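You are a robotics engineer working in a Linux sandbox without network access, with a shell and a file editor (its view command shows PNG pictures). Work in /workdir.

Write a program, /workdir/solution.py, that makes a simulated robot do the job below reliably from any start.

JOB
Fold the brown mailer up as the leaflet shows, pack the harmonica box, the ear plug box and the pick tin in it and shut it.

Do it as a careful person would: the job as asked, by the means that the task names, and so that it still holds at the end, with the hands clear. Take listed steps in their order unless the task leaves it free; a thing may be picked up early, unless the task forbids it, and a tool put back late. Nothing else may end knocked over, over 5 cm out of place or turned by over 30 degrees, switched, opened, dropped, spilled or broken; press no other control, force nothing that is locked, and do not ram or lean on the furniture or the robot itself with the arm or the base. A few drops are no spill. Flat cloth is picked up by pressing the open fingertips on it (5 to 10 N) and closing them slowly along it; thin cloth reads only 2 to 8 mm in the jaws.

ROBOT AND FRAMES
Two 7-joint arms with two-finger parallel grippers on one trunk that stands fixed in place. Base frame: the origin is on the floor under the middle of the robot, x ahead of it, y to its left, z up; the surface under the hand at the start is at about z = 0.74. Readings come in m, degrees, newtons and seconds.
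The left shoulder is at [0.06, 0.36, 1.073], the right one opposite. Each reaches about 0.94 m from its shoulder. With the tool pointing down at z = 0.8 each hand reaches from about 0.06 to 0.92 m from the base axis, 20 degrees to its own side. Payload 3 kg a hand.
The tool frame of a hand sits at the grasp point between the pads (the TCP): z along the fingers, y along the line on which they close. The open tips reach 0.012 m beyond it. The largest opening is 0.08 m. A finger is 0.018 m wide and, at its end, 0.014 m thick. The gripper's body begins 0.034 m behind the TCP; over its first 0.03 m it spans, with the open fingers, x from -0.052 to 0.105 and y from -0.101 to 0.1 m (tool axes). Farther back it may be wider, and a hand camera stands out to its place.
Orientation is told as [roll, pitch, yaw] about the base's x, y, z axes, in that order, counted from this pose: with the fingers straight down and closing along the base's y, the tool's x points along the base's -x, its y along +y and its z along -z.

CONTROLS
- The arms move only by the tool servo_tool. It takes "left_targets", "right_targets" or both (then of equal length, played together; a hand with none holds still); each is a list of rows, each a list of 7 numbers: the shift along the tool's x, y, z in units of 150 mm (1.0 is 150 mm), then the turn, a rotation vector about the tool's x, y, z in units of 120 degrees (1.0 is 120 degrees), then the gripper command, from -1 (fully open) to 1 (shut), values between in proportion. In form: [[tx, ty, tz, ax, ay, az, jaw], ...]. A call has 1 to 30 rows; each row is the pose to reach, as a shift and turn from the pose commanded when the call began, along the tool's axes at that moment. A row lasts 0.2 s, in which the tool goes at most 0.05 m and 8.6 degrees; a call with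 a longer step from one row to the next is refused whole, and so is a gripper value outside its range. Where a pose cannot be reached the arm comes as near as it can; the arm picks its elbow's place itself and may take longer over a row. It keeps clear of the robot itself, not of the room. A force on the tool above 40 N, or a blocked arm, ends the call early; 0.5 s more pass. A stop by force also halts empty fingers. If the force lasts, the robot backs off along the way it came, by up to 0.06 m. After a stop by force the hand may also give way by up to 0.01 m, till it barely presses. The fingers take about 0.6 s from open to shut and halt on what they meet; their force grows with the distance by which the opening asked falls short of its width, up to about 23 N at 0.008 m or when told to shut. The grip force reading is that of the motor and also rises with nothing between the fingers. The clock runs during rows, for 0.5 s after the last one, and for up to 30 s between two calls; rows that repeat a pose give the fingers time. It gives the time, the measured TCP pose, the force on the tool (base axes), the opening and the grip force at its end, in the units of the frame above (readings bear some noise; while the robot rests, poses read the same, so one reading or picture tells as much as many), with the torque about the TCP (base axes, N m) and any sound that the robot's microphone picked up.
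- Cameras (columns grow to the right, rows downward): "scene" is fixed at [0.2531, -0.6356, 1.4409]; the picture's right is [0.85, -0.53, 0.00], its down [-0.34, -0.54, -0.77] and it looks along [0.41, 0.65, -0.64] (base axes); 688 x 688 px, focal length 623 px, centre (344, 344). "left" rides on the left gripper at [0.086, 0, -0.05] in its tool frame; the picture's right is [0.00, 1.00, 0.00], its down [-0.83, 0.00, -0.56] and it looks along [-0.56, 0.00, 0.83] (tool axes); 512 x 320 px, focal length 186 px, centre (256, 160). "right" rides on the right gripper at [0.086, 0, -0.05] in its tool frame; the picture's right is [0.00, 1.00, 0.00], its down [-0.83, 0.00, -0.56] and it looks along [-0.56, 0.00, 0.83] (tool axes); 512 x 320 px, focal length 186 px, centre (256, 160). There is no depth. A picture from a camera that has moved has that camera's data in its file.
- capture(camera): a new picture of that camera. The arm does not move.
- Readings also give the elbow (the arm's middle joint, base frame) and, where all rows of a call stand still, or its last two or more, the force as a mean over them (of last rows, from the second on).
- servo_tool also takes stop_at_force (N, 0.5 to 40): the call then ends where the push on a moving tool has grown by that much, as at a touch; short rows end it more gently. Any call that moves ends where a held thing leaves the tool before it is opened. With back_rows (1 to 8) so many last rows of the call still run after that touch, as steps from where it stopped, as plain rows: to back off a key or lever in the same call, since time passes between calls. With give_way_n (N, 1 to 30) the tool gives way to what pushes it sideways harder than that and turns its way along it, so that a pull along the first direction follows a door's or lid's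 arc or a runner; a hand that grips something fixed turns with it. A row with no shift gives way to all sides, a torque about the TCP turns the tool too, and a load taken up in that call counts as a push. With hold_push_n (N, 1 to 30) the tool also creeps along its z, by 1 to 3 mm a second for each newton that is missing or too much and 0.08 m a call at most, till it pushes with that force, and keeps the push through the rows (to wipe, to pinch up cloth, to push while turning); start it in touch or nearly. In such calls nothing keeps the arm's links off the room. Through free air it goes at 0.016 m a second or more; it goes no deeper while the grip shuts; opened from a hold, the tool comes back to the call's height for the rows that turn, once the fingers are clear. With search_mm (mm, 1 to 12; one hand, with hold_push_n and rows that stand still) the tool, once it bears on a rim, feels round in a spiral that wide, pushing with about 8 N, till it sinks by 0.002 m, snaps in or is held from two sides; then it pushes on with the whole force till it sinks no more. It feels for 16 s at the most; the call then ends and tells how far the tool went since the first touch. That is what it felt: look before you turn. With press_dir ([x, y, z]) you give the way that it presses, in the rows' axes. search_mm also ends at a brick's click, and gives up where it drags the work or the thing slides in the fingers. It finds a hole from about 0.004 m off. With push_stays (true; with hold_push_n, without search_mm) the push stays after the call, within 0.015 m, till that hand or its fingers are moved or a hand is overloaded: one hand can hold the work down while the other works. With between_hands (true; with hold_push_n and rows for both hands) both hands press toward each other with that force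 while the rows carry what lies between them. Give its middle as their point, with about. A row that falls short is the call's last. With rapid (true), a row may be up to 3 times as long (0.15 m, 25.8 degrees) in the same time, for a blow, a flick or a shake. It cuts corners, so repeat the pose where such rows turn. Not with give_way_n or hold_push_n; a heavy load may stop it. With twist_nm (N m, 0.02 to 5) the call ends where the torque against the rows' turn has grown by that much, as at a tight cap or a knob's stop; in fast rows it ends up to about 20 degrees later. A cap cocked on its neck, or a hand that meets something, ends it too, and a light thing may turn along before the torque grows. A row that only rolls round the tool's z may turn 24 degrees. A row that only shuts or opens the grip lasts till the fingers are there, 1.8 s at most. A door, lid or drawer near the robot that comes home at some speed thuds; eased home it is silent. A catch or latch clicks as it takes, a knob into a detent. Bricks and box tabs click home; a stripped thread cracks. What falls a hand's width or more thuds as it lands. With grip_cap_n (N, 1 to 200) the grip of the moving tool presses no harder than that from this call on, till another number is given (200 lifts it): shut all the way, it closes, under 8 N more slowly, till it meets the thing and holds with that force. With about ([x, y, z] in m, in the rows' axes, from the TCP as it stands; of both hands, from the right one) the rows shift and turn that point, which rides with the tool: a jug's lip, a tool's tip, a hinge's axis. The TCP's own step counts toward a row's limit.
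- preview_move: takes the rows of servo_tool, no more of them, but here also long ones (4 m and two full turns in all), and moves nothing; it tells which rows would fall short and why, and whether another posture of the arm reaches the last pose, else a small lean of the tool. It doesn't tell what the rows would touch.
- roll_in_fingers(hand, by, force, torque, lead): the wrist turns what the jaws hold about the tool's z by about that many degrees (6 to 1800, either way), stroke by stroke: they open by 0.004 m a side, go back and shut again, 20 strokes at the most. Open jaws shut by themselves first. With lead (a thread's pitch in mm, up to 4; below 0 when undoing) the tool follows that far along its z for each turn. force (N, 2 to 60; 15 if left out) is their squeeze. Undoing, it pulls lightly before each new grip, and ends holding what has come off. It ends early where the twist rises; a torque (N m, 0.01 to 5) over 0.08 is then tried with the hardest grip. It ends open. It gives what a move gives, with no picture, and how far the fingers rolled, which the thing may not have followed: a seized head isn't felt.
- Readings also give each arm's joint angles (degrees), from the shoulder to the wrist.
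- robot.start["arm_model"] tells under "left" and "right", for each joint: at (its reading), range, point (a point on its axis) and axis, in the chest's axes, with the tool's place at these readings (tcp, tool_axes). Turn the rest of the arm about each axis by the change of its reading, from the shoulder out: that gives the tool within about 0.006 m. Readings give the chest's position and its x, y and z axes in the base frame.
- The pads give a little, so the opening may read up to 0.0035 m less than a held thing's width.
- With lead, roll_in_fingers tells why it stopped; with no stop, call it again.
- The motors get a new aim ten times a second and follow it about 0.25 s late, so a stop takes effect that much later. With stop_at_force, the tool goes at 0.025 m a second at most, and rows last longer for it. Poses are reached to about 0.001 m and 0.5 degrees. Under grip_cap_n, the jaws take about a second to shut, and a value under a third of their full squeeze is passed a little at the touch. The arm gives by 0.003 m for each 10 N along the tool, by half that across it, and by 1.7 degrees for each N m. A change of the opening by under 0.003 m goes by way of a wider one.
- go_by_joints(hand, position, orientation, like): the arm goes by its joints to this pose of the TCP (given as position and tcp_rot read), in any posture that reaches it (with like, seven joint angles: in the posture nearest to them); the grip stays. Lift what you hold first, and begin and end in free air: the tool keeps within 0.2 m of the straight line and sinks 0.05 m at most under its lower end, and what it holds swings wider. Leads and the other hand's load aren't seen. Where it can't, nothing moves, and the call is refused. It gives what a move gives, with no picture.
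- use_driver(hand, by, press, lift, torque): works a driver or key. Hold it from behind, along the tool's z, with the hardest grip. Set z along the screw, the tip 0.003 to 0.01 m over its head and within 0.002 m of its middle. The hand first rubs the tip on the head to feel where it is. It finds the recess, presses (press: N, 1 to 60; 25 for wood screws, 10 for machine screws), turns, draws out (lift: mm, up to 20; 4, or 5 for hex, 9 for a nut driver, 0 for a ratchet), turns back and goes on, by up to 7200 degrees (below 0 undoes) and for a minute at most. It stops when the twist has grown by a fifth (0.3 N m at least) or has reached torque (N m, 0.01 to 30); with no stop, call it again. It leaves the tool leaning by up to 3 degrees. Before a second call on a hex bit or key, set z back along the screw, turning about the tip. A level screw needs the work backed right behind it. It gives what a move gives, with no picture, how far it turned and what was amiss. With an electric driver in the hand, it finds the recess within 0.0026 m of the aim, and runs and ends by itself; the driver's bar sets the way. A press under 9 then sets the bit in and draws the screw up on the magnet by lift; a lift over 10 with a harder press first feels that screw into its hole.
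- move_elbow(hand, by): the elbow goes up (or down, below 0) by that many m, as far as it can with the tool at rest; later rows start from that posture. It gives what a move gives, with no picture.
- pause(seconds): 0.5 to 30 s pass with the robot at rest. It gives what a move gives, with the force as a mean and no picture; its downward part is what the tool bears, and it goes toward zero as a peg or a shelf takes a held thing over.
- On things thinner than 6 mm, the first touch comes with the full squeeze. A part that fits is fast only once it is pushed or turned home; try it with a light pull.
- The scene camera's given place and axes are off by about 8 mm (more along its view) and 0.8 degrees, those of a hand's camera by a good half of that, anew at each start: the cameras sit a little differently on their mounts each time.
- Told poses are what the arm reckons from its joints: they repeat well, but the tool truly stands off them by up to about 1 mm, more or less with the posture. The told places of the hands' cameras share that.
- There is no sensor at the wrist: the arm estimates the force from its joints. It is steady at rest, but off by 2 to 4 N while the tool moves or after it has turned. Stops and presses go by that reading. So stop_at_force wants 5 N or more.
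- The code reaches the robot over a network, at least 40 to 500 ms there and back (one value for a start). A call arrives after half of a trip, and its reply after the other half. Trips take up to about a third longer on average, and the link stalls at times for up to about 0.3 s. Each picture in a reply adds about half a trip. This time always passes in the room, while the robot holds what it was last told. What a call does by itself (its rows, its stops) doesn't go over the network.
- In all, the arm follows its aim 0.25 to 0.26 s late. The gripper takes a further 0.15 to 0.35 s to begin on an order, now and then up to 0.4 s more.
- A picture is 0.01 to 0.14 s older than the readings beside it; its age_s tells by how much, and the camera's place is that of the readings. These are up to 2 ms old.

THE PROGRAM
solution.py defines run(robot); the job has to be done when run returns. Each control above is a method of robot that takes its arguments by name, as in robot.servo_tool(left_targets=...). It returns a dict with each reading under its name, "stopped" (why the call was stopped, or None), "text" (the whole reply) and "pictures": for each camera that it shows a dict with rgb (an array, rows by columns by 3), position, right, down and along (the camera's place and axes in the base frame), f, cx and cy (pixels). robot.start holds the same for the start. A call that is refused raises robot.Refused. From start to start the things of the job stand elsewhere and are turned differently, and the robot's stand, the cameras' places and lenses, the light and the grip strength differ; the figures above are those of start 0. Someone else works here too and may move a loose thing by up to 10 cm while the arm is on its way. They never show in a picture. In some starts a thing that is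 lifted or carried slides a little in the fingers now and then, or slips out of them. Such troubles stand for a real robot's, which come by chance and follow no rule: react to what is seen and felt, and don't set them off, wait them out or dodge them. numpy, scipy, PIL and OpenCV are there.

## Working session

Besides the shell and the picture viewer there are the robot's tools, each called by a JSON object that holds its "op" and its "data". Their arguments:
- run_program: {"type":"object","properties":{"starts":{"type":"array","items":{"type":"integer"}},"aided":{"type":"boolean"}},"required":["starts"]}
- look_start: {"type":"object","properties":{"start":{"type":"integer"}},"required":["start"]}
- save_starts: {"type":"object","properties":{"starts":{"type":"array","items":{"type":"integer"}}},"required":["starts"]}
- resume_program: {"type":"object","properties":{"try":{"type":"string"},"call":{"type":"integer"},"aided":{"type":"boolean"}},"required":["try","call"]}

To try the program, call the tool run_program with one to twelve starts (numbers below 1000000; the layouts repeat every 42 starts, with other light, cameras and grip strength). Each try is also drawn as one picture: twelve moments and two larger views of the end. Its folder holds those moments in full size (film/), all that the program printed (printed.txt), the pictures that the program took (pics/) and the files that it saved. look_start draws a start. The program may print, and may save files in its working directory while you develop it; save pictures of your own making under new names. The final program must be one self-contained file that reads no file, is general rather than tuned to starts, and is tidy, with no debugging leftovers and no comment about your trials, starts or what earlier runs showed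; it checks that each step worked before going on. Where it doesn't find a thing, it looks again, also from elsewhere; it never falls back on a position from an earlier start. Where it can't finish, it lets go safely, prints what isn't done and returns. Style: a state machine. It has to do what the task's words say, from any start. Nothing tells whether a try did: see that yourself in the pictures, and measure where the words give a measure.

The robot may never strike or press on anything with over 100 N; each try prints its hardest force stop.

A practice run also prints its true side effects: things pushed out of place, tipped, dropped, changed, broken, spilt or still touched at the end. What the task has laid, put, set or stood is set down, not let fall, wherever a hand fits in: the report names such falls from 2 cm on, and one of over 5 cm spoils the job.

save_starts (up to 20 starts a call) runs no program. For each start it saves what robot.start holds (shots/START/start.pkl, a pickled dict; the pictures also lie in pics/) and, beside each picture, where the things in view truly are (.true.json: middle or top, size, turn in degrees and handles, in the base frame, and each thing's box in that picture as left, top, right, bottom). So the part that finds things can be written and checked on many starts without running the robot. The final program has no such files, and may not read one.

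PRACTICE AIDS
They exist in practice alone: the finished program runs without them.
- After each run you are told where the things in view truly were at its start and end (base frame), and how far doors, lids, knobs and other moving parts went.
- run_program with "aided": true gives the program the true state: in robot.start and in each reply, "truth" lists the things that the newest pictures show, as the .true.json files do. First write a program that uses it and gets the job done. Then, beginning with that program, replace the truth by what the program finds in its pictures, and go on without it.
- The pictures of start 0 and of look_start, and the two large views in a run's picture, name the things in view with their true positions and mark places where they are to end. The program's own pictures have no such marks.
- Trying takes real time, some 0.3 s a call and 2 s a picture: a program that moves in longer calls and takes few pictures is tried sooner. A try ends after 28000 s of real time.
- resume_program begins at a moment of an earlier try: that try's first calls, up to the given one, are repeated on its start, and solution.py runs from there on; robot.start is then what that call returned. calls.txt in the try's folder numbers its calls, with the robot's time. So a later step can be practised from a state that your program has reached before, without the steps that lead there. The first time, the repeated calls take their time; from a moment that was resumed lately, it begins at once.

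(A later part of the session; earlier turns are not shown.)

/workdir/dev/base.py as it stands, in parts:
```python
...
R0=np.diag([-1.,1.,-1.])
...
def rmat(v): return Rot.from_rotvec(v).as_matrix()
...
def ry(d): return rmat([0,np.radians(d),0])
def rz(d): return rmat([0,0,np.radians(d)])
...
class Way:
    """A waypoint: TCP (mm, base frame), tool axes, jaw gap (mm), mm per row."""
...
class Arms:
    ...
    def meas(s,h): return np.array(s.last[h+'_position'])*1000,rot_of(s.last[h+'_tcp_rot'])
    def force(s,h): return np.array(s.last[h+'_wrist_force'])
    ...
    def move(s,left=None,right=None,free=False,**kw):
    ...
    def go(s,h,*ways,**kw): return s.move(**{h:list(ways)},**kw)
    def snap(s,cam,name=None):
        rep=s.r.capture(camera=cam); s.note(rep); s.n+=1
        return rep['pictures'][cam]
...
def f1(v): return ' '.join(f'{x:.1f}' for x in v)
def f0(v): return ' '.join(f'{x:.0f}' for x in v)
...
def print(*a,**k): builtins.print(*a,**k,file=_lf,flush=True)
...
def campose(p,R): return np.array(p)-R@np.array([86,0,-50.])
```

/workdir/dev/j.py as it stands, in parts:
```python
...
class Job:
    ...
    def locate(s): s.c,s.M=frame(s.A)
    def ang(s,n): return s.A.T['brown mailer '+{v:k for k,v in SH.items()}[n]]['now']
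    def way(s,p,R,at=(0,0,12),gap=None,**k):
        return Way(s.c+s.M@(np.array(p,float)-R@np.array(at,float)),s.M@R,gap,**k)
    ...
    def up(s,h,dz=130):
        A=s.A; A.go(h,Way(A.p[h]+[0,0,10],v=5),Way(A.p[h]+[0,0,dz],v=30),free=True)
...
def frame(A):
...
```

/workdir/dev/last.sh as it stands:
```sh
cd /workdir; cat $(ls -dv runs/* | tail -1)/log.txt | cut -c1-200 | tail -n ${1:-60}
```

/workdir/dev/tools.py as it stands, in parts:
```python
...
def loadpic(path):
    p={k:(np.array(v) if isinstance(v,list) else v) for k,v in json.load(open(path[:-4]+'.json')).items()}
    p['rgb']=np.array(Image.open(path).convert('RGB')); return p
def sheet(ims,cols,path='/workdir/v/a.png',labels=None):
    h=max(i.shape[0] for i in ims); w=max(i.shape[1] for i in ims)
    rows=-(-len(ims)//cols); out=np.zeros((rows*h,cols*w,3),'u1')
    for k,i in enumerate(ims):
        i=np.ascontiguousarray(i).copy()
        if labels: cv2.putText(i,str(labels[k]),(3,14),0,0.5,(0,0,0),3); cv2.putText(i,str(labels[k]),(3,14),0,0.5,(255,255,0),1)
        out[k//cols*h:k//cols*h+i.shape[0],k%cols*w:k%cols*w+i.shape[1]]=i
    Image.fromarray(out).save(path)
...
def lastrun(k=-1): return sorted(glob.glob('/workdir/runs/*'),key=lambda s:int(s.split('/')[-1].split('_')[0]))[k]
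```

```bash
cd /workdir && cat > dev/e11.py <<'EOF'
def run(robot,shot=None):
    J=Job(robot); A=J.A; s=J; h='left'
    Rd=ry(30)@R0
    A.move(right=[Way([450,-250,1050],R0,80)],left=[Way(campose(J.c+J.M@[-30,0,200],Rd),Rd)],free=True)
    A.snap('left'); J.locate(); c0=J.c.copy()
    def st(tag):
        p,R=A.meas(h); g=A.last[h+'_grip_width']*1000; q=[s.M.T@(p+R@[0,k*g/2,12]-c0) for k in(1,-1)]; q.sort(key=lambda v:v[0])
        print(tag,f'g={g:.1f} Fg={A.last[h+"_grasp_force"]} out[{f1(q[0][::2])}] in[{f1(q[1][::2])}] dx={frame(A)[0][0]-c0[0]:.1f} FW={J.ang("FW")} F[{f0(A.force(h))}]')
    u=np.array([-1.,0,0]); ax=np.cross(u,[0,0,1]); Rv=rz(-90)@R0; sg=np.sign(Rv[:,1]@u)
    R=lambda t:rmat(ax*np.radians(t))@Rv
    P=np.array([-49,35,0])+u*(74-93.5); t0=-2.2
    W=lambda z,t,g,d=0,**k:s.way(P+u*(d-2)+[0,0,z],R(t),at=(0,-sg*(g/2+13.5),12),**k)
    A.go(h,W(60,t0,80,8,gap=80),W(11,t0,80,8,v=25),free=True)
    A.go(h,W(6,t0,80,8,v=3),W(4.1,t0,80,8,v=1)); st('hover')
    A.go(h,W(4.1,t0,80,v=2)); st('pushed')
    A.go(h,W(-1,t0,80,v=1.2)); st('down'); A.snap('left')
    A.go(h,Way(gap=0,rows=1),grip_cap_n=6); st('shut'); A.snap('left')
    g=A.last[h+'_grip_width']*1000
    for t in (-1.5,-1,-.5,0,.5,1,1.5,2,3,4):
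        A.go(h,W(-1-np.interp(t,[t0,2],[0,1.5]),t,g,(80-g)/2)); st(t)
        if t in(0,1,2,4): A.snap('left')
    A.go(h,Way(gap=80),grip_cap_n=200); J.up(h,30)
EOF
cat dev/base.py dev/j.py dev/e11.py > solution.py
```

```text
(no output)
```

{"op": "run_program", "data": {"starts": [7], "aided": true}}

```text
start 7: the program ran to its end; ended at 30 s after 25 calls; force stops 0; side effects: none; picture: runs/019_start7/film.png
truly, at the start (base frame, m): brown mailer middle [0.61, 0.136, 0.741], turned -91.0 degrees; harmonica box middle [0.559, -0.185, 0.751], turned -11.0 degrees; brown mailer inside top [0.614, 0.136, 0.743], turned -91.0 degrees; ear plug box middle [0.47, -0.102, 0.749], turned 80.0 degrees; pick tin middle [0.672, -0.17, 0.748], turned -82.0 degrees; brown mailer left front ear middle [0.527, 0.243, 0.741], turned to -0.0 degrees (shut 90.0, open 0.0); folded blue baby shirt middle [0.595, -0.345, 0.77], turned -89.0 degrees; brown mailer left outer wall middle [0.612, 0.261, 0.741], turned to -0.0 degrees (shut 90.0, open 0.0); brown mailer front wall middle [0.525, 0.137, 0.741], turned to -0.0 degrees (shut 90.0, open 0.0); brown mailer left wall top middle [0.612, 0.301, 0.741], turned to 0.0 degrees (shut 90.0, open 0.0); folded grey baby shirt middle [0.603, -0.342, 0.75], turned -91.0 degrees; mailer leaflet middle [0.825, -0.285, 0.873], turned -89.0 degrees; brown mailer left inner wall middle [0.612, 0.34, 0.741], turned to 0.0 degrees (shut 90.0, open 0.0); brown mailer left back ear middle [0.695, 0.242, 0.741], turned to 0.0 degrees (shut 90.0, open 0.0); brown mailer back wall middle [0.696, 0.135, 0.741], turned to -0.0 degrees (shut 90.0, open 0.0); brown mailer right inner wall middle [0.609, -0.068,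 0.741], turned to 0.0 degrees (shut 90.0, open 0.0)
truly, at the end (base frame, m): brown mailer middle [0.619, 0.135, 0.742], turned -91.0 degrees; harmonica box middle [0.559, -0.185, 0.751], turned -11.0 degrees; brown mailer inside top [0.623, 0.135, 0.743], turned -91.0 degrees; ear plug box middle [0.47, -0.102, 0.749], turned 80.0 degrees; pick tin middle [0.672, -0.17, 0.748], turned -82.0 degrees; brown mailer front wall middle [0.534, 0.137, 0.742], turned to 0.5 degrees (shut 90.0, open 0.0); brown mailer left front ear middle [0.537, 0.243, 0.742], turned to 0.0 degrees (shut 90.0, open 0.0); brown mailer left outer wall middle [0.621, 0.26, 0.742], turned to 0.0 degrees (shut 90.0, open 0.0); brown mailer right front ear middle [0.534, 0.03, 0.742], turned to 0.0 degrees (shut 90.0, open 0.0); brown mailer left wall top middle [0.622, 0.3, 0.742], turned to -0.0 degrees (shut 90.0, open 0.0); brown mailer back wall middle [0.705, 0.134, 0.742], turned to -0.0 degrees (shut 90.0, open 0.0); brown mailer right outer wall middle [0.617, 0.01, 0.742], turned to 0.0 degrees (shut 90.0, open 0.0); brown mailer left back ear middle [0.705, 0.241, 0.742], turned to 0.0 degrees (shut 90.0, open 0.0); brown mailer left inner wall middle [0.622, 0.339, 0.742], turned to -0.0 degrees (shut 90.0, open 0.0); brown mailer right wall top middle [0.617, -0.029, 0.742], turned to -0.0 degrees (shut 90.0, open 0.0); brown mailer right back ear middle [0.702, 0.028, 0.742], turned to 0.0 degrees (shut 90.0, open 0.0)
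truly, parts that move: brown mailer left front ear turns from 90 (shut) to 0 (open) degrees: -0 at the start, -0 to -0 on the way, 0 at the end; brown mailer left outer wall turns from 90 (shut) to 0 (open) degrees: -0 at the start, -0 to -0 on the way, 0 at the end; brown mailer front wall turns from 90 (shut) to 0 (open) degrees: -0 at the start, -0 to 5 on the way, 0.5 at the end; brown mailer left wall top turns from 90 (shut) to 0 (open) degrees: 0 at the start, 0 to 0 on the way, -0 at the end; brown mailer left inner wall turns from 90 (shut) to 0 (open) degrees: 0 at the start, 0 to 0 on the way, -0 at the end; brown mailer left back ear turns from 90 (shut) to 0 (open) degrees: 0 at the start, 0 to 0 on the way, 0 at the end; brown mailer back wall turns from 90 (shut) to 0 (open) degrees: -0 at the start, -0 to -0 on the way, -0 at the end; brown mailer right inner wall turns from 90 (shut) to 0 (open) degrees: 0 at the start, 0 to 0 on the way, 0 at the end
```

```bash
cd /workdir; dev/last.sh 50; python3 -c "
import sys; sys.path.insert(0,'dev')
from tools import *
fs=sorted(glob.glob(lastrun()+'/pics/*left.png'))[-6:]
sheet([cv2.resize(loadpic(f)['rgb'][150:300,130:380],None,fx=2,fy=2,interpolation=cv2.INTER_CUBIC) for f in fs],3)"
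```

```text
hover g=80.0 Fg=0.0 out[-128.9 1.0] in[-49.0 4.2] dx=0.1 FW=-0.0 F[-1 -5 5]
pushed g=80.0 Fg=0.1 out[-120.9 0.8] in[-40.9 4.0] dx=1.5 FW=-0.0 F[-1 -5 4]
down g=80.0 Fg=0.1 out[-121.0 0.6] in[-41.0 3.0] dx=1.5 FW=0.0 F[-3 -3 14]
shut g=77.2 Fg=5.0 out[-120.7 0.7] in[-43.5 3.1] dx=1.5 FW=0.1 F[-6 -3 15]
-1.5 g=76.0 Fg=5.9 out[-119.0 0.7] in[-43.0 2.9] dx=3.6 FW=0.1 F[-3 -4 14]
-1 g=75.6 Fg=5.5 out[-118.8 0.6] in[-43.2 2.8] dx=3.6 FW=0.1 F[-3 -4 14]
-0.5 g=75.6 Fg=5.8 out[-118.7 1.3] in[-43.1 2.9] dx=3.6 FW=0.6 F[-2 -6 12]
0 g=75.6 Fg=5.3 out[-118.6 1.9] in[-43.0 2.9] dx=3.6 FW=1.1 F[-3 -3 14]
0.5 g=75.6 Fg=5.6 out[-118.7 2.5] in[-43.1 2.9] dx=3.6 FW=1.6 F[-2 -4 12]
1 g=75.6 Fg=5.3 out[-118.3 3.5] in[-42.7 2.9] dx=3.6 FW=2.3 F[-4 -4 14]
1.5 g=75.6 Fg=4.6 out[-118.3 3.7] in[-42.7 2.9] dx=3.6 FW=2.5 F[-4 -5 15]
2 g=75.6 Fg=5.3 out[-118.1 4.0] in[-42.5 3.0] dx=3.7 FW=2.7 F[-4 -4 14]
3 g=75.2 Fg=3.8 out[-117.6 6.2] in[-42.5 3.0] dx=4.4 FW=4.4 F[-2 -4 12]
4 g=74.8 Fg=6.8 out[-117.0 7.2] in[-42.3 3.3] dx=4.9 FW=5.0 F[-1 -4 12]
```

View /workdir/v/a.png

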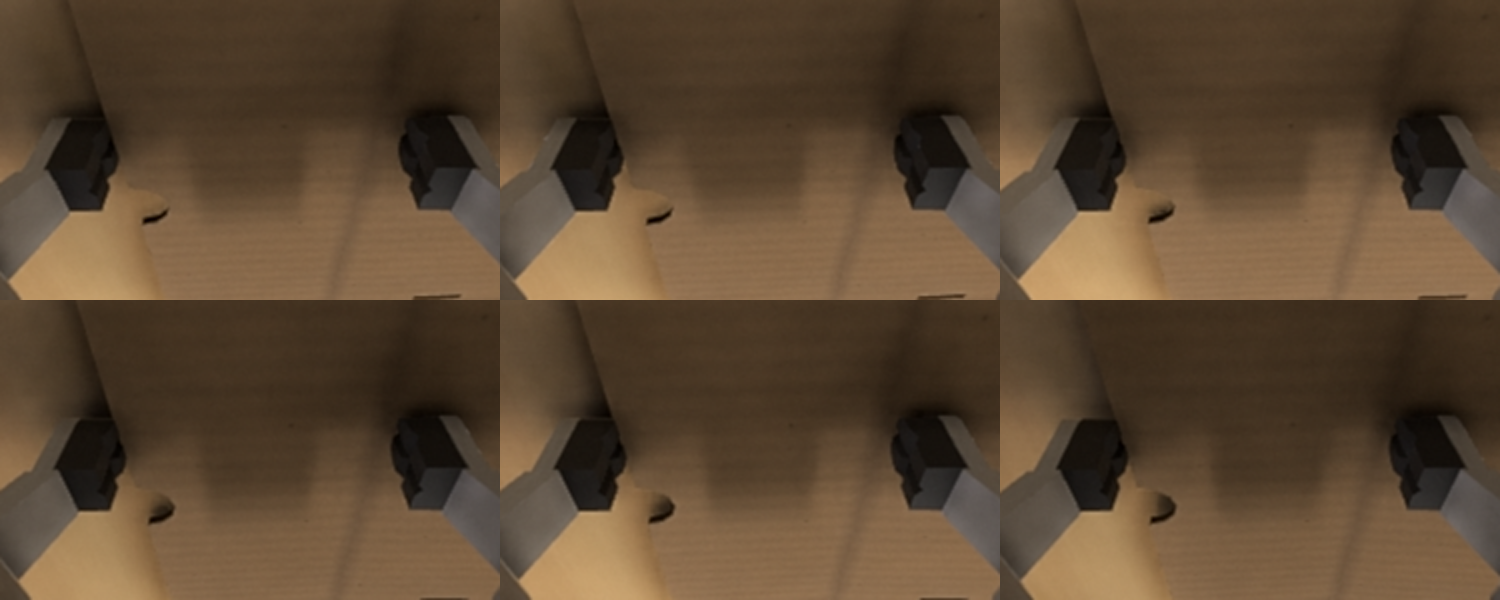

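```bash
cd /workdir && ls -la . dev runs | head -100 && wc -l dev/*.py
```

```text
.:
total 56
drwxr-xr-x  9 agent agent  4096 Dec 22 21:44 .
drwxr-xr-x 22 root  root   4096 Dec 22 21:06 ..
drwxr-xr-x  2 agent agent  4096 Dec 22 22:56 dev
drwxr-xr-x  2 agent agent  4096 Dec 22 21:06 pics
drwxr-xr-x 19 agent agent  4096 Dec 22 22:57 runs
drwxr-xr-x 42 agent agent  4096 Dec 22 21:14 shots
-rw-r--r--  1 agent agent 13694 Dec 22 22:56 solution.py
drwxr-xr-x  3 agent agent  4096 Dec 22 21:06 start0
drwxr-xr-x  2 agent agent  4096 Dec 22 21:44 tmp
drwxr-xr-x  2 agent agent  4096 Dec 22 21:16 v

dev:
total 108
drwxr-xr-x 2 agent agent  4096 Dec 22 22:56 .
drwxr-xr-x 9 agent agent  4096 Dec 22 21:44 ..
-rw-r--r-- 1 agent agent  6618 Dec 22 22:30 base.py
-rw-r--r-- 1 agent agent  1302 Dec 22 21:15 e1.py
-rw-r--r-- 1 agent agent  2842 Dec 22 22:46 e10.py
-rw-r--r-- 1 agent agent  1348 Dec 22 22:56 e11.py
-rw-r--r-- 1 agent agent  1626 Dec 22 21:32 e2.py
-rw-r--r-- 1 agent agent   888 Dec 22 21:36 e3.py
-rw-r--r-- 1 agent agent  5165 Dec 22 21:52 e4.py
-rw-r--r-- 1 agent agent  2084 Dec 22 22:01 e5.py
-rw-r--r-- 1 agent agent   493 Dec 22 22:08 e6.py
-rw-r--r-- 1 agent agent  3194 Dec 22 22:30 e7.py
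-rw-r--r-- 1 agent agent   969 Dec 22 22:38 e8.py
-rw-r--r-- 1 agent agent  4886 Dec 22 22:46 e9.py
-rw-r--r-- 1 agent agent  5728 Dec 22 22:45 j.py
-rwxr-xr-x 1 agent agent    85 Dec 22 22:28 last.sh
-rw-r--r-- 1 agent agent   335 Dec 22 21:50 ls.py
-rw-r--r-- 1 agent agent 16814 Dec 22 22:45 sim.py
-rw-r--r-- 1 agent agent  1830 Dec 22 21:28 tools.py

runs:
total 76
drwxr-xr-x 19 agent agent 4096 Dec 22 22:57 .
drwxr-xr-x  9 agent agent 4096 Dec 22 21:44 ..
drwxr-xr-x  4 agent agent 4096 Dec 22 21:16 003_start1
drwxr-xr-x  4 agent agent 4096 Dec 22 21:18 004_start7
drwxr-xr-x  4 agent agent 4096 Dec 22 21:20 005_start7
drwxr-xr-x  4 agent agent 4096 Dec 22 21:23 006_start7
drwxr-xr-x  4 agent agent 4096 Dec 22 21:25 007_start7
drwxr-xr-x  4 agent agent 4096 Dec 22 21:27 008_start7
drwxr-xr-x  4 agent agent 4096 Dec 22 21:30 009_start7
drwxr-xr-x  4 agent agent 4096 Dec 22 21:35 010_start30
drwxr-xr-x  4 agent agent 4096 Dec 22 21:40 011_start30
drwxr-xr-x  4 agent agent 4096 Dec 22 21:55 012_start7
drwxr-xr-x  4 agent agent 4096 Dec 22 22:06 013_start7
drwxr-xr-x  4 agent agent 4096 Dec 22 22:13 014_start7
drwxr-xr-x  4 agent agent 4096 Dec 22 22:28 015_start7
drwxr-xr-x  4 agent agent 4096 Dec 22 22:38 016_start7
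drwxr-xr-x  4 agent agent 4096 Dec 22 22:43 017_start7
drwxr-xr-x  4 agent agent 4096 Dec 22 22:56 018_start7
drwxr-xr-x  4 agent agent 4096 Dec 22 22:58 019_start7
  110 dev/base.py
   24 dev/e1.py
   44 dev/e10.py
   22 dev/e11.py
   35 dev/e2.py
   20 dev/e3.py
   71 dev/e4.py
   34 dev/e5.py
   12 dev/e6.py
   48 dev/e7.py
   14 dev/e8.py
   71 dev/e9.py
   81 dev/j.py
    7 dev/ls.py
  210 dev/sim.py
   35 dev/tools.py
  838 total
```

```bash
cd /workdir && cat dev/base.py && cat dev/j.py
```

```text
import numpy as np, pickle
from scipy.spatial.transform import Rotation as Rot
np.set_printoptions(precision=4,suppress=True,linewidth=200)
R0=np.diag([-1.,1.,-1.])
HANDS=('left','right')
def rot_of(rpy): return Rot.from_euler('xyz',rpy,degrees=True).as_matrix()@R0
def rpy_of(R): return Rot.from_matrix(R@R0.T).as_euler('xyz',degrees=True)
def rvec(R): return Rot.from_matrix(R).as_rotvec()
def rmat(v): return Rot.from_rotvec(v).as_matrix()
def rx(d): return rmat([np.radians(d),0,0])
def ry(d): return rmat([0,np.radians(d),0])
def rz(d): return rmat([0,0,np.radians(d)])
def sind(a): return np.sin(np.radians(a))
def cosd(a): return np.cos(np.radians(a))
MID_YAW={'left':-65.,'right':80.}
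def split(h,R):
    z=-R[:,2]; a=np.cross([0,0,1],z); n=np.linalg.norm(a); tilt=a/n*np.arctan2(n,z[2]) if n>1e-9 else a
    Z=rmat(-tilt)@R@R0; yaw=np.degrees(np.arctan2(Z[1,0],Z[0,0]))
    return np.array([*np.degrees(tilt[:2]),(yaw-MID_YAW[h]+180)%360-180+MID_YAW[h]])
def join(o): return rmat(np.radians([o[0],o[1],0]))@rz(o[2])@R0
def turn(h,Ra,Rb):
    oa,ob=split(h,Ra),split(h,Rb); Rs=[join(oa+(ob-oa)*u) for u in np.linspace(0,1,5)]
    return 4*max(np.degrees(np.linalg.norm(rvec(a.T@b))) for a,b in zip(Rs,Rs[1:]))
class Way:
    """A waypoint: TCP (mm, base frame), tool axes, jaw gap (mm), mm per row."""
    def __init__(s,p=None,R=None,gap=None,v=40.,w=8.,rows=1):
        s.p=None if p is None else np.array(p,float); s.R=R; s.gap=gap; s.v=v; s.w=w; s.rows=rows
class Arms:
    def __init__(s,robot):
        s.r=robot; s.last=dict(robot.start); s.p={}; s.R={}; s.gap={}; s.cov={}; s.T={}; s.n=0; s.con={}; s.shot=lambda tag:None
        for h in HANDS:
            s.sync(h); s.gap[h]=float(np.clip(s.last[h+'_grip_width']*1000,0,80))
        s.note(robot.start)
    def note(s,rep):
        s.last.update(rep)
        for x in rep.get('contacts','').replace(' box','').replace(' plug','').replace(' tin','').split():
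            k,f=x.split(':'); s.con[k]=max(s.con.get(k,0),float(f))
        for t in (rep.get('truth') or []): s.T[t['name']]=t
    def contacts(s): o=' '.join(f'{k}:{f:.0f}' for k,f in s.con.items()); s.con={}; return o
    def meas(s,h): return np.array(s.last[h+'_position'])*1000,rot_of(s.last[h+'_tcp_rot'])
    def force(s,h): return np.array(s.last[h+'_wrist_force'])
    NOISE=np.diag([.55**2]*3+[np.radians(.15)**2]*3)
    def sync(s,h): s.p[h],s.R[h]=s.meas(h); s.cov[h]=2*s.NOISE
    def track(s,h,p,R,free):
        F=np.eye(6); F[:3,3:]=np.cross(np.eye(3),s.p[h]-p)
        s.cov[h]=F@s.cov[h]@F.T+s.NOISE*0.003; s.p[h],s.R[h]=p,R
        pm,Rm=s.meas(h); e=np.r_[pm-p,rvec(Rm@R.T)]
        if free and np.linalg.norm(s.force(h))<7:
            K=s.cov[h]@np.linalg.inv(s.cov[h]+s.NOISE); d=K@e
            s.p[h]=p+d[:3]; s.R[h]=rmat(d[3:])@R; s.cov[h]=(np.eye(6)-K)@s.cov[h]
    def rows(s,P):
        rows={h:[] for h in P}; cur={h:(s.p[h],s.R[h],s.gap[h]) for h in P}
        for i in range(max(len(x) for x in P.values())):
            nxt={}; k=1
            for h,x in P.items():
                w=x[i] if i<len(x) and x[i] is not None else Way()
                nxt[h]=tuple(c if n is None else n for c,n in zip(cur[h],(w.p,w.R,w.gap)))
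                k=max(k,w.rows,int(np.ceil(max(np.linalg.norm(nxt[h][0]-cur[h][0])/w.v,turn(h,cur[h][1],nxt[h][1])/w.w)-1e-6)))
            for h in P:
                (p0,Ra,g0),(p1,Rb,g1)=cur[h],nxt[h]; oa,ob=split(h,Ra),split(h,Rb)
                rows[h]+=[(p0+(p1-p0)*j/k,join(oa+(ob-oa)*j/k),g1) for j in range(1,k+1)]
            cur=nxt
        return rows
    def move(s,left=None,right=None,free=False,**kw):
        P={h:x for h,x in zip(HANDS,(left,right)) if x}
        rows=s.rows(P); N=len(next(iter(rows.values())))
        for a in range(0,N,30):
            args={h+'_targets':[[*map(float,s.R[h].T@(p-s.p[h])/150),*map(float,np.degrees(rvec(s.R[h].T@R))/120),float(1-g/40)] for p,R,g in rows[h][a:a+30]] for h in P}
            rep=s.r.servo_tool(**args,**kw); s.note(rep); s.n+=1
            for h in P:
                p,R,s.gap[h]=rows[h][min(a+29,N-1)]; s.track(h,p,R,free)
            extra=[l for l in rep['text'].split('\n') if not l.startswith(('t:','left_','right_','chest','left joints','right joints','stops so far'))]
            if extra: print('NOTE',s.n,[e.replace('out of reach, approached as far as the arm can','OOR')[:90] for e in extra])
            if 'out of reach' in rep['text'] or 'other arm' in rep['text']: raise SystemExit
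            if rep['stopped'] or 'commanded pose' in rep['text']:
                for h in P: s.sync(h)
                break
        return rep
    def go(s,h,*ways,**kw): return s.move(**{h:list(ways)},**kw)
    def snap(s,cam,name=None):
        rep=s.r.capture(camera=cam); s.note(rep); s.n+=1
        return rep['pictures'][cam]
    def pause(s,t): s.note(s.r.pause(seconds=t)); s.n+=1
SH={'front wall':'FW','back wall':'BW','lid':'LID','tuck flap':'TF','left front ear':'LFE','left back ear':'LBE','right front ear':'RFE','right back ear':'RBE','left outer wall':'LO','left wall top':'LT','left inner wall':'LI','right outer wall':'RO','right wall top':'RT','right inner wall':'RI','left lid wing':'LW','right lid wing':'RW'}
def angs(A,allz=False):
    T={t['name']:t for t in A.last.get('truth',[])}
    o=' '.join(f"{v}={T['brown mailer '+k]['now']:.0f}" for k,v in SH.items() if 'brown mailer '+k in T and (allz or abs(T['brown mailer '+k]['now'])>1.5))
    m=T.get('brown mailer')
    return o+(f" | {m['centre'][0]*1000:.0f} {m['centre'][1]*1000:.0f} {m['centre'][2]*1000:.0f} y{m['yaw']+90:.0f} t{m['tilt']}" if m else '')
def frame(A):
    c=np.array(A.T['brown mailer']['centre'])*1000; c[2]=740
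    return c,rz(A.T['brown mailer']['yaw']+90)
def f1(v): return ' '.join(f'{x:.1f}' for x in v)
def f0(v): return ' '.join(f'{x:.0f}' for x in v)
def log(A,tag='',hands='lr'):
    o=f"{A.n} {tag} t={A.last['t']:.0f}"
    for h in HANDS:
        if h[0] in hands: o+=f" {h[0].upper()} e[{f1(A.meas(h)[0]-A.p[h])}] F[{f0(A.force(h))}] w{A.last[h+'_grip_width']*1000:.0f}"
    print(o,'::',angs(A),A.contacts()); A.shot(tag)
import builtins
_lf=open('log.txt','w')
def print(*a,**k): builtins.print(*a,**k,file=_lf,flush=True)
class Rec:
    def __init__(s,r): s._r=r; s.start=r.start; s.Refused=r.Refused; s._f=open('rec.pkl','wb'); s._w('start',{},r.start)
    def _w(s,n,k,rep): pickle.dump((n,k,{a:b for a,b in rep.items() if a!='pictures'}),s._f); s._f.flush()
    def __getattr__(s,n):
        def f(**k):
            rep=getattr(s._r,n)(**k); s._w(n,k,rep); return rep
        return f
def campose(p,R): return np.array(p)-R@np.array([86,0,-50.])
def side(s,lean,cam=1):
    """body along X, leaning outward on side s; cam=1: camera inward/up, -1 outward"""
    return rx(-s*lean)@rz(90*s*cam)@R0
def tips(gap,which=(1,-1)):
    return np.array([(x,f*(gap/2+y),12.) for f in which for x in(-8.7,8.7) for y in(0,13.5)])
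class Job:
    def __init__(s,robot):
        s.A=A=Arms(Rec(robot)); s.robot=robot; s.locate()
    def locate(s): s.c,s.M=frame(s.A)
    def ang(s,n): return s.A.T['brown mailer '+{v:k for k,v in SH.items()}[n]]['now']
    def way(s,p,R,at=(0,0,12),gap=None,**k):
        return Way(s.c+s.M@(np.array(p,float)-R@np.array(at,float)),s.M@R,gap,**k)
    def low(s,p,R,gap,**k):
        """tip centre over p[:2], lowest point at p[2]"""
        dz=(tips(gap)@R.T)[:,2].min()-(R@[0,0,12.])[2]
        return s.way((p[0],p[1],p[2]-dz),R,gap=gap,**k)
    def hold(s,h,x,y,R,gap,z=3,depth=5):
        s.A.go(h,s.low((x,y,z+100),R,gap),s.low((x,y,z+8),R,gap,v=25),free=True)
        s.A.go(h,s.low((x,y,z+2),R,gap,v=3),s.low((x,y,z-depth),R,gap,v=1.5)); log(s.A,'hold',h[0])
    def up(s,h,dz=130):
        A=s.A; A.go(h,Way(A.p[h]+[0,0,10],v=5),Way(A.p[h]+[0,0,dz],v=30),free=True)
    def pinch(s,h,H,az,L,yaw,top=40,m=5,cap=6,depth=4,t0=-1.7):
        """H hinge point, az outward direction, L length; yaw of the hand (az+-90)"""
        A=s.A; u=np.array([cosd(az),sind(az),0]); ax=np.cross(u,[0,0,1]); Rv=rz(yaw)@R0; sg=np.sign(Rv[:,1]@u)
        R=lambda t:rmat(ax*np.radians(t))@Rv
        P=np.array([*H,0])+u*(L+m-91)
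        W=lambda z,t,g,d=0,**k:s.way(P+u*d+[0,0,z],R(t),at=(0,-sg*(g/2+11),12),**k)
        A.go(h,W(80,t0,80,gap=80),W(11,t0,80,v=25),free=True)
        A.go(h,W(5,t0,80,v=3),W(3-depth,t0,80,v=1.5)); log(A,'down',h[0])
        A.go(h,Way(gap=0,rows=1),grip_cap_n=cap); log(A,'shut',h[0])
        g=A.last[h+'_grip_width']*1000
        A.go(h,*[W(3-depth-np.interp(t,[t0,2],[0,2]),t,g,(80-g)/2) for t in (0,2,*np.arange(4,top+1,3))]); log(A,'roll',h[0])
        g2=A.last[h+'_grip_width']*1000
        A.go(h,Way(gap=min(80,g2+6),rows=2),grip_cap_n=200)
        A.go(h,W(10,top,g,8,v=4),W(25,top-10,g,15,gap=80,v=8),W(70,0,80,15,v=20),free=True); log(A,'rel',h[0]); s.locate()
    def front(s,top=138):
        A=s.A
        s.pinch('left',(-49,30),180,74,-90)
        A.go('left',s.way((0,45,150),rz(-90)@R0))
        s.hold('left',25,40,ry(10)@rz(-179)@R0,60)
        R=side(-1,15,-1); y=-72; L=lambda x,z,**k:s.low((x-13.5,y,z),R,0,**k)
        A.go('right',L(-133,100),L(-133,9,v=25),free=True)
        A.go('right',L(-130,4,v=3),L(-120,4,v=3),*[L(-46-73*cosd(a),73*sind(a)-12,v=6) for a in range(15,66,10)]); log(A,'lift2','r')
        A.go('right',L(-100,50,v=8),L(-100,42,v=8),*[L(-49-60*cosd(a)-1.5*sind(a),1.5+60*sind(a)-1.5*cosd(a),v=9) for a in np.linspace(60,top,8)]); log(A,'over','r')
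        A.go('right',*[L(-49-60*cosd(a),1.5+60*sind(a),v=12) for a in np.linspace(top,.58*top-25,6)]); s.up('right'); log(A,'rel','r')
        s.up('left'); A.go('left',s.way((0,200,180),rz(-90)@R0),s.way((0,200,180),R0))
    def ear(s,sd,f):
        """f=-1 front, +1 back"""
        A=s.A; h='left' if sd>0 else 'right'; R=side(sd,62); z=25; xh=f*(49+z/np.tan(np.radians(max(40,s.ang('FW' if f<0 else 'BW')))))
        def P(e,rho,corner,**k):
            return s.way((xh-f*(rho*sind(e)-1.5*cosd(e))+f*corner*13.5,sd*(84.8+rho*cosd(e)+1.5*sind(e)),z),R,at=(8.7,0,12),gap=0,**k)
        A.go(h,s.way((f*80,sd*160,120),R,gap=0),s.way((f*80,sd*150,z),R,at=(8.7,0,12),v=25),P(-15,33,1,v=15),free=True)
        A.go(h,*[P(e,33,1,v=7) for e in (0,20,40,60,80)],P(85,32,-1,v=7)); log(A,'ear90',h[0])
        A.go(h,*[P(e,30,-1,v=6) for e in (100,120,135,145)]); log(A,'ear135',h[0])
        A.go(h,*[P(e,30,-1,v=10) for e in (130,100,60)],s.way((0,sd*160,60),R),s.way((0,sd*200,150),R)); log(A,'rel',h[0])
    def roll(s,sd,x=0):
        A=s.A; h='left' if sd>0 else 'right'
        def pt(a,b,r):
            d=lambda t:np.array([cosd(t),sind(t)])
            return np.array([88.2,1.5])+73.1*d(a)+6.8*d(a+b/2)+r*d(a+b)-1.5*d(a+b+90)
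        def L(q,lean,dz=0,**k): return s.way((x,sd*q[0],q[1]),rx(-sd*lean)@R0,at=(0,-sd*53,12-dz),gap=80,**k)
        A.go(h,L((252,80),0),L((252,12),0,v=25),free=True)
        A.go(h,L((250,4),0,v=4),L((238,4),0,v=4),*[L(pt(0,b,69),l,12,v=6) for b,l in ((20,0),(30,0),(40,0),(50,0),(60,0),(70,0),(80,0))]); log(A,'lift',h[0])
        A.go(h,*[L(pt(a,b,57),0,v=8) for a,b in ((5,85),(15,85),(30,85),(45,85),(60,85),(75,85),(88,85))]); log(A,'up',h[0])
        def G(y,z,g,**k): return s.way((x,sd*y,z),R0,at=(0,sd*g/2,12),gap=g,**k)
        A.go(h,*[L(pt(90,b,57),0,v=6) for b in (95,105,115)]); log(A,'over',h[0])
        A.go(h,*[G(y,z,g,rows=2) for y,z,g in ((112,50,70),(102,48,60),(92,46,50),(90,42,44),(90,38,38),(90,35,32))]); log(A,'down',h[0])
        for g in (26,20,16,13,10): A.go(h,G(89.7,35,g,rows=2)); log(A,f'g{g}',h[0])
        A.go(h,Way(gap=0,rows=2)); log(A,'pinch',h[0])
        A.go(h,Way(gap=30,rows=3)); log(A,'open',h[0]); s.up(h); log(A,'up',h[0])
PIV={'FW':(-49,0),'BW':(49,0),'LID':(122.1,0),'TF':(216.6,0),'LO':(0,88.2),'LT':(0,161.3),'LI':(0,168.1),'RO':(0,-88.2),'RT':(0,-161.3),'RI':(0,-168.1)}
def frame(A):
    T={t['name']:t for t in A.last['truth']}; P=[];Q=[]
    for k,v in SH.items():
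        t=T.get('brown mailer '+k)
        if t and v in PIV and 'pivot' in t and t['pivot'][2]<.7435: P.append(complex(*PIV[v])); Q.append(complex(*t['pivot'][:2])*1000)
    if len(P)<3:
        c=np.array(A.T['brown mailer']['centre'])*1000; c[2]=740
        return c,rz(A.T['brown mailer']['yaw']+90)
    P,Q=np.array(P),np.array(Q); r=((Q-Q.mean())*(P-P.mean()).conj()).sum(); r/=abs(r); c=Q.mean()-r*P.mean()
    return np.array([c.real,c.imag,740]),rz(np.degrees(np.angle(r)))
```

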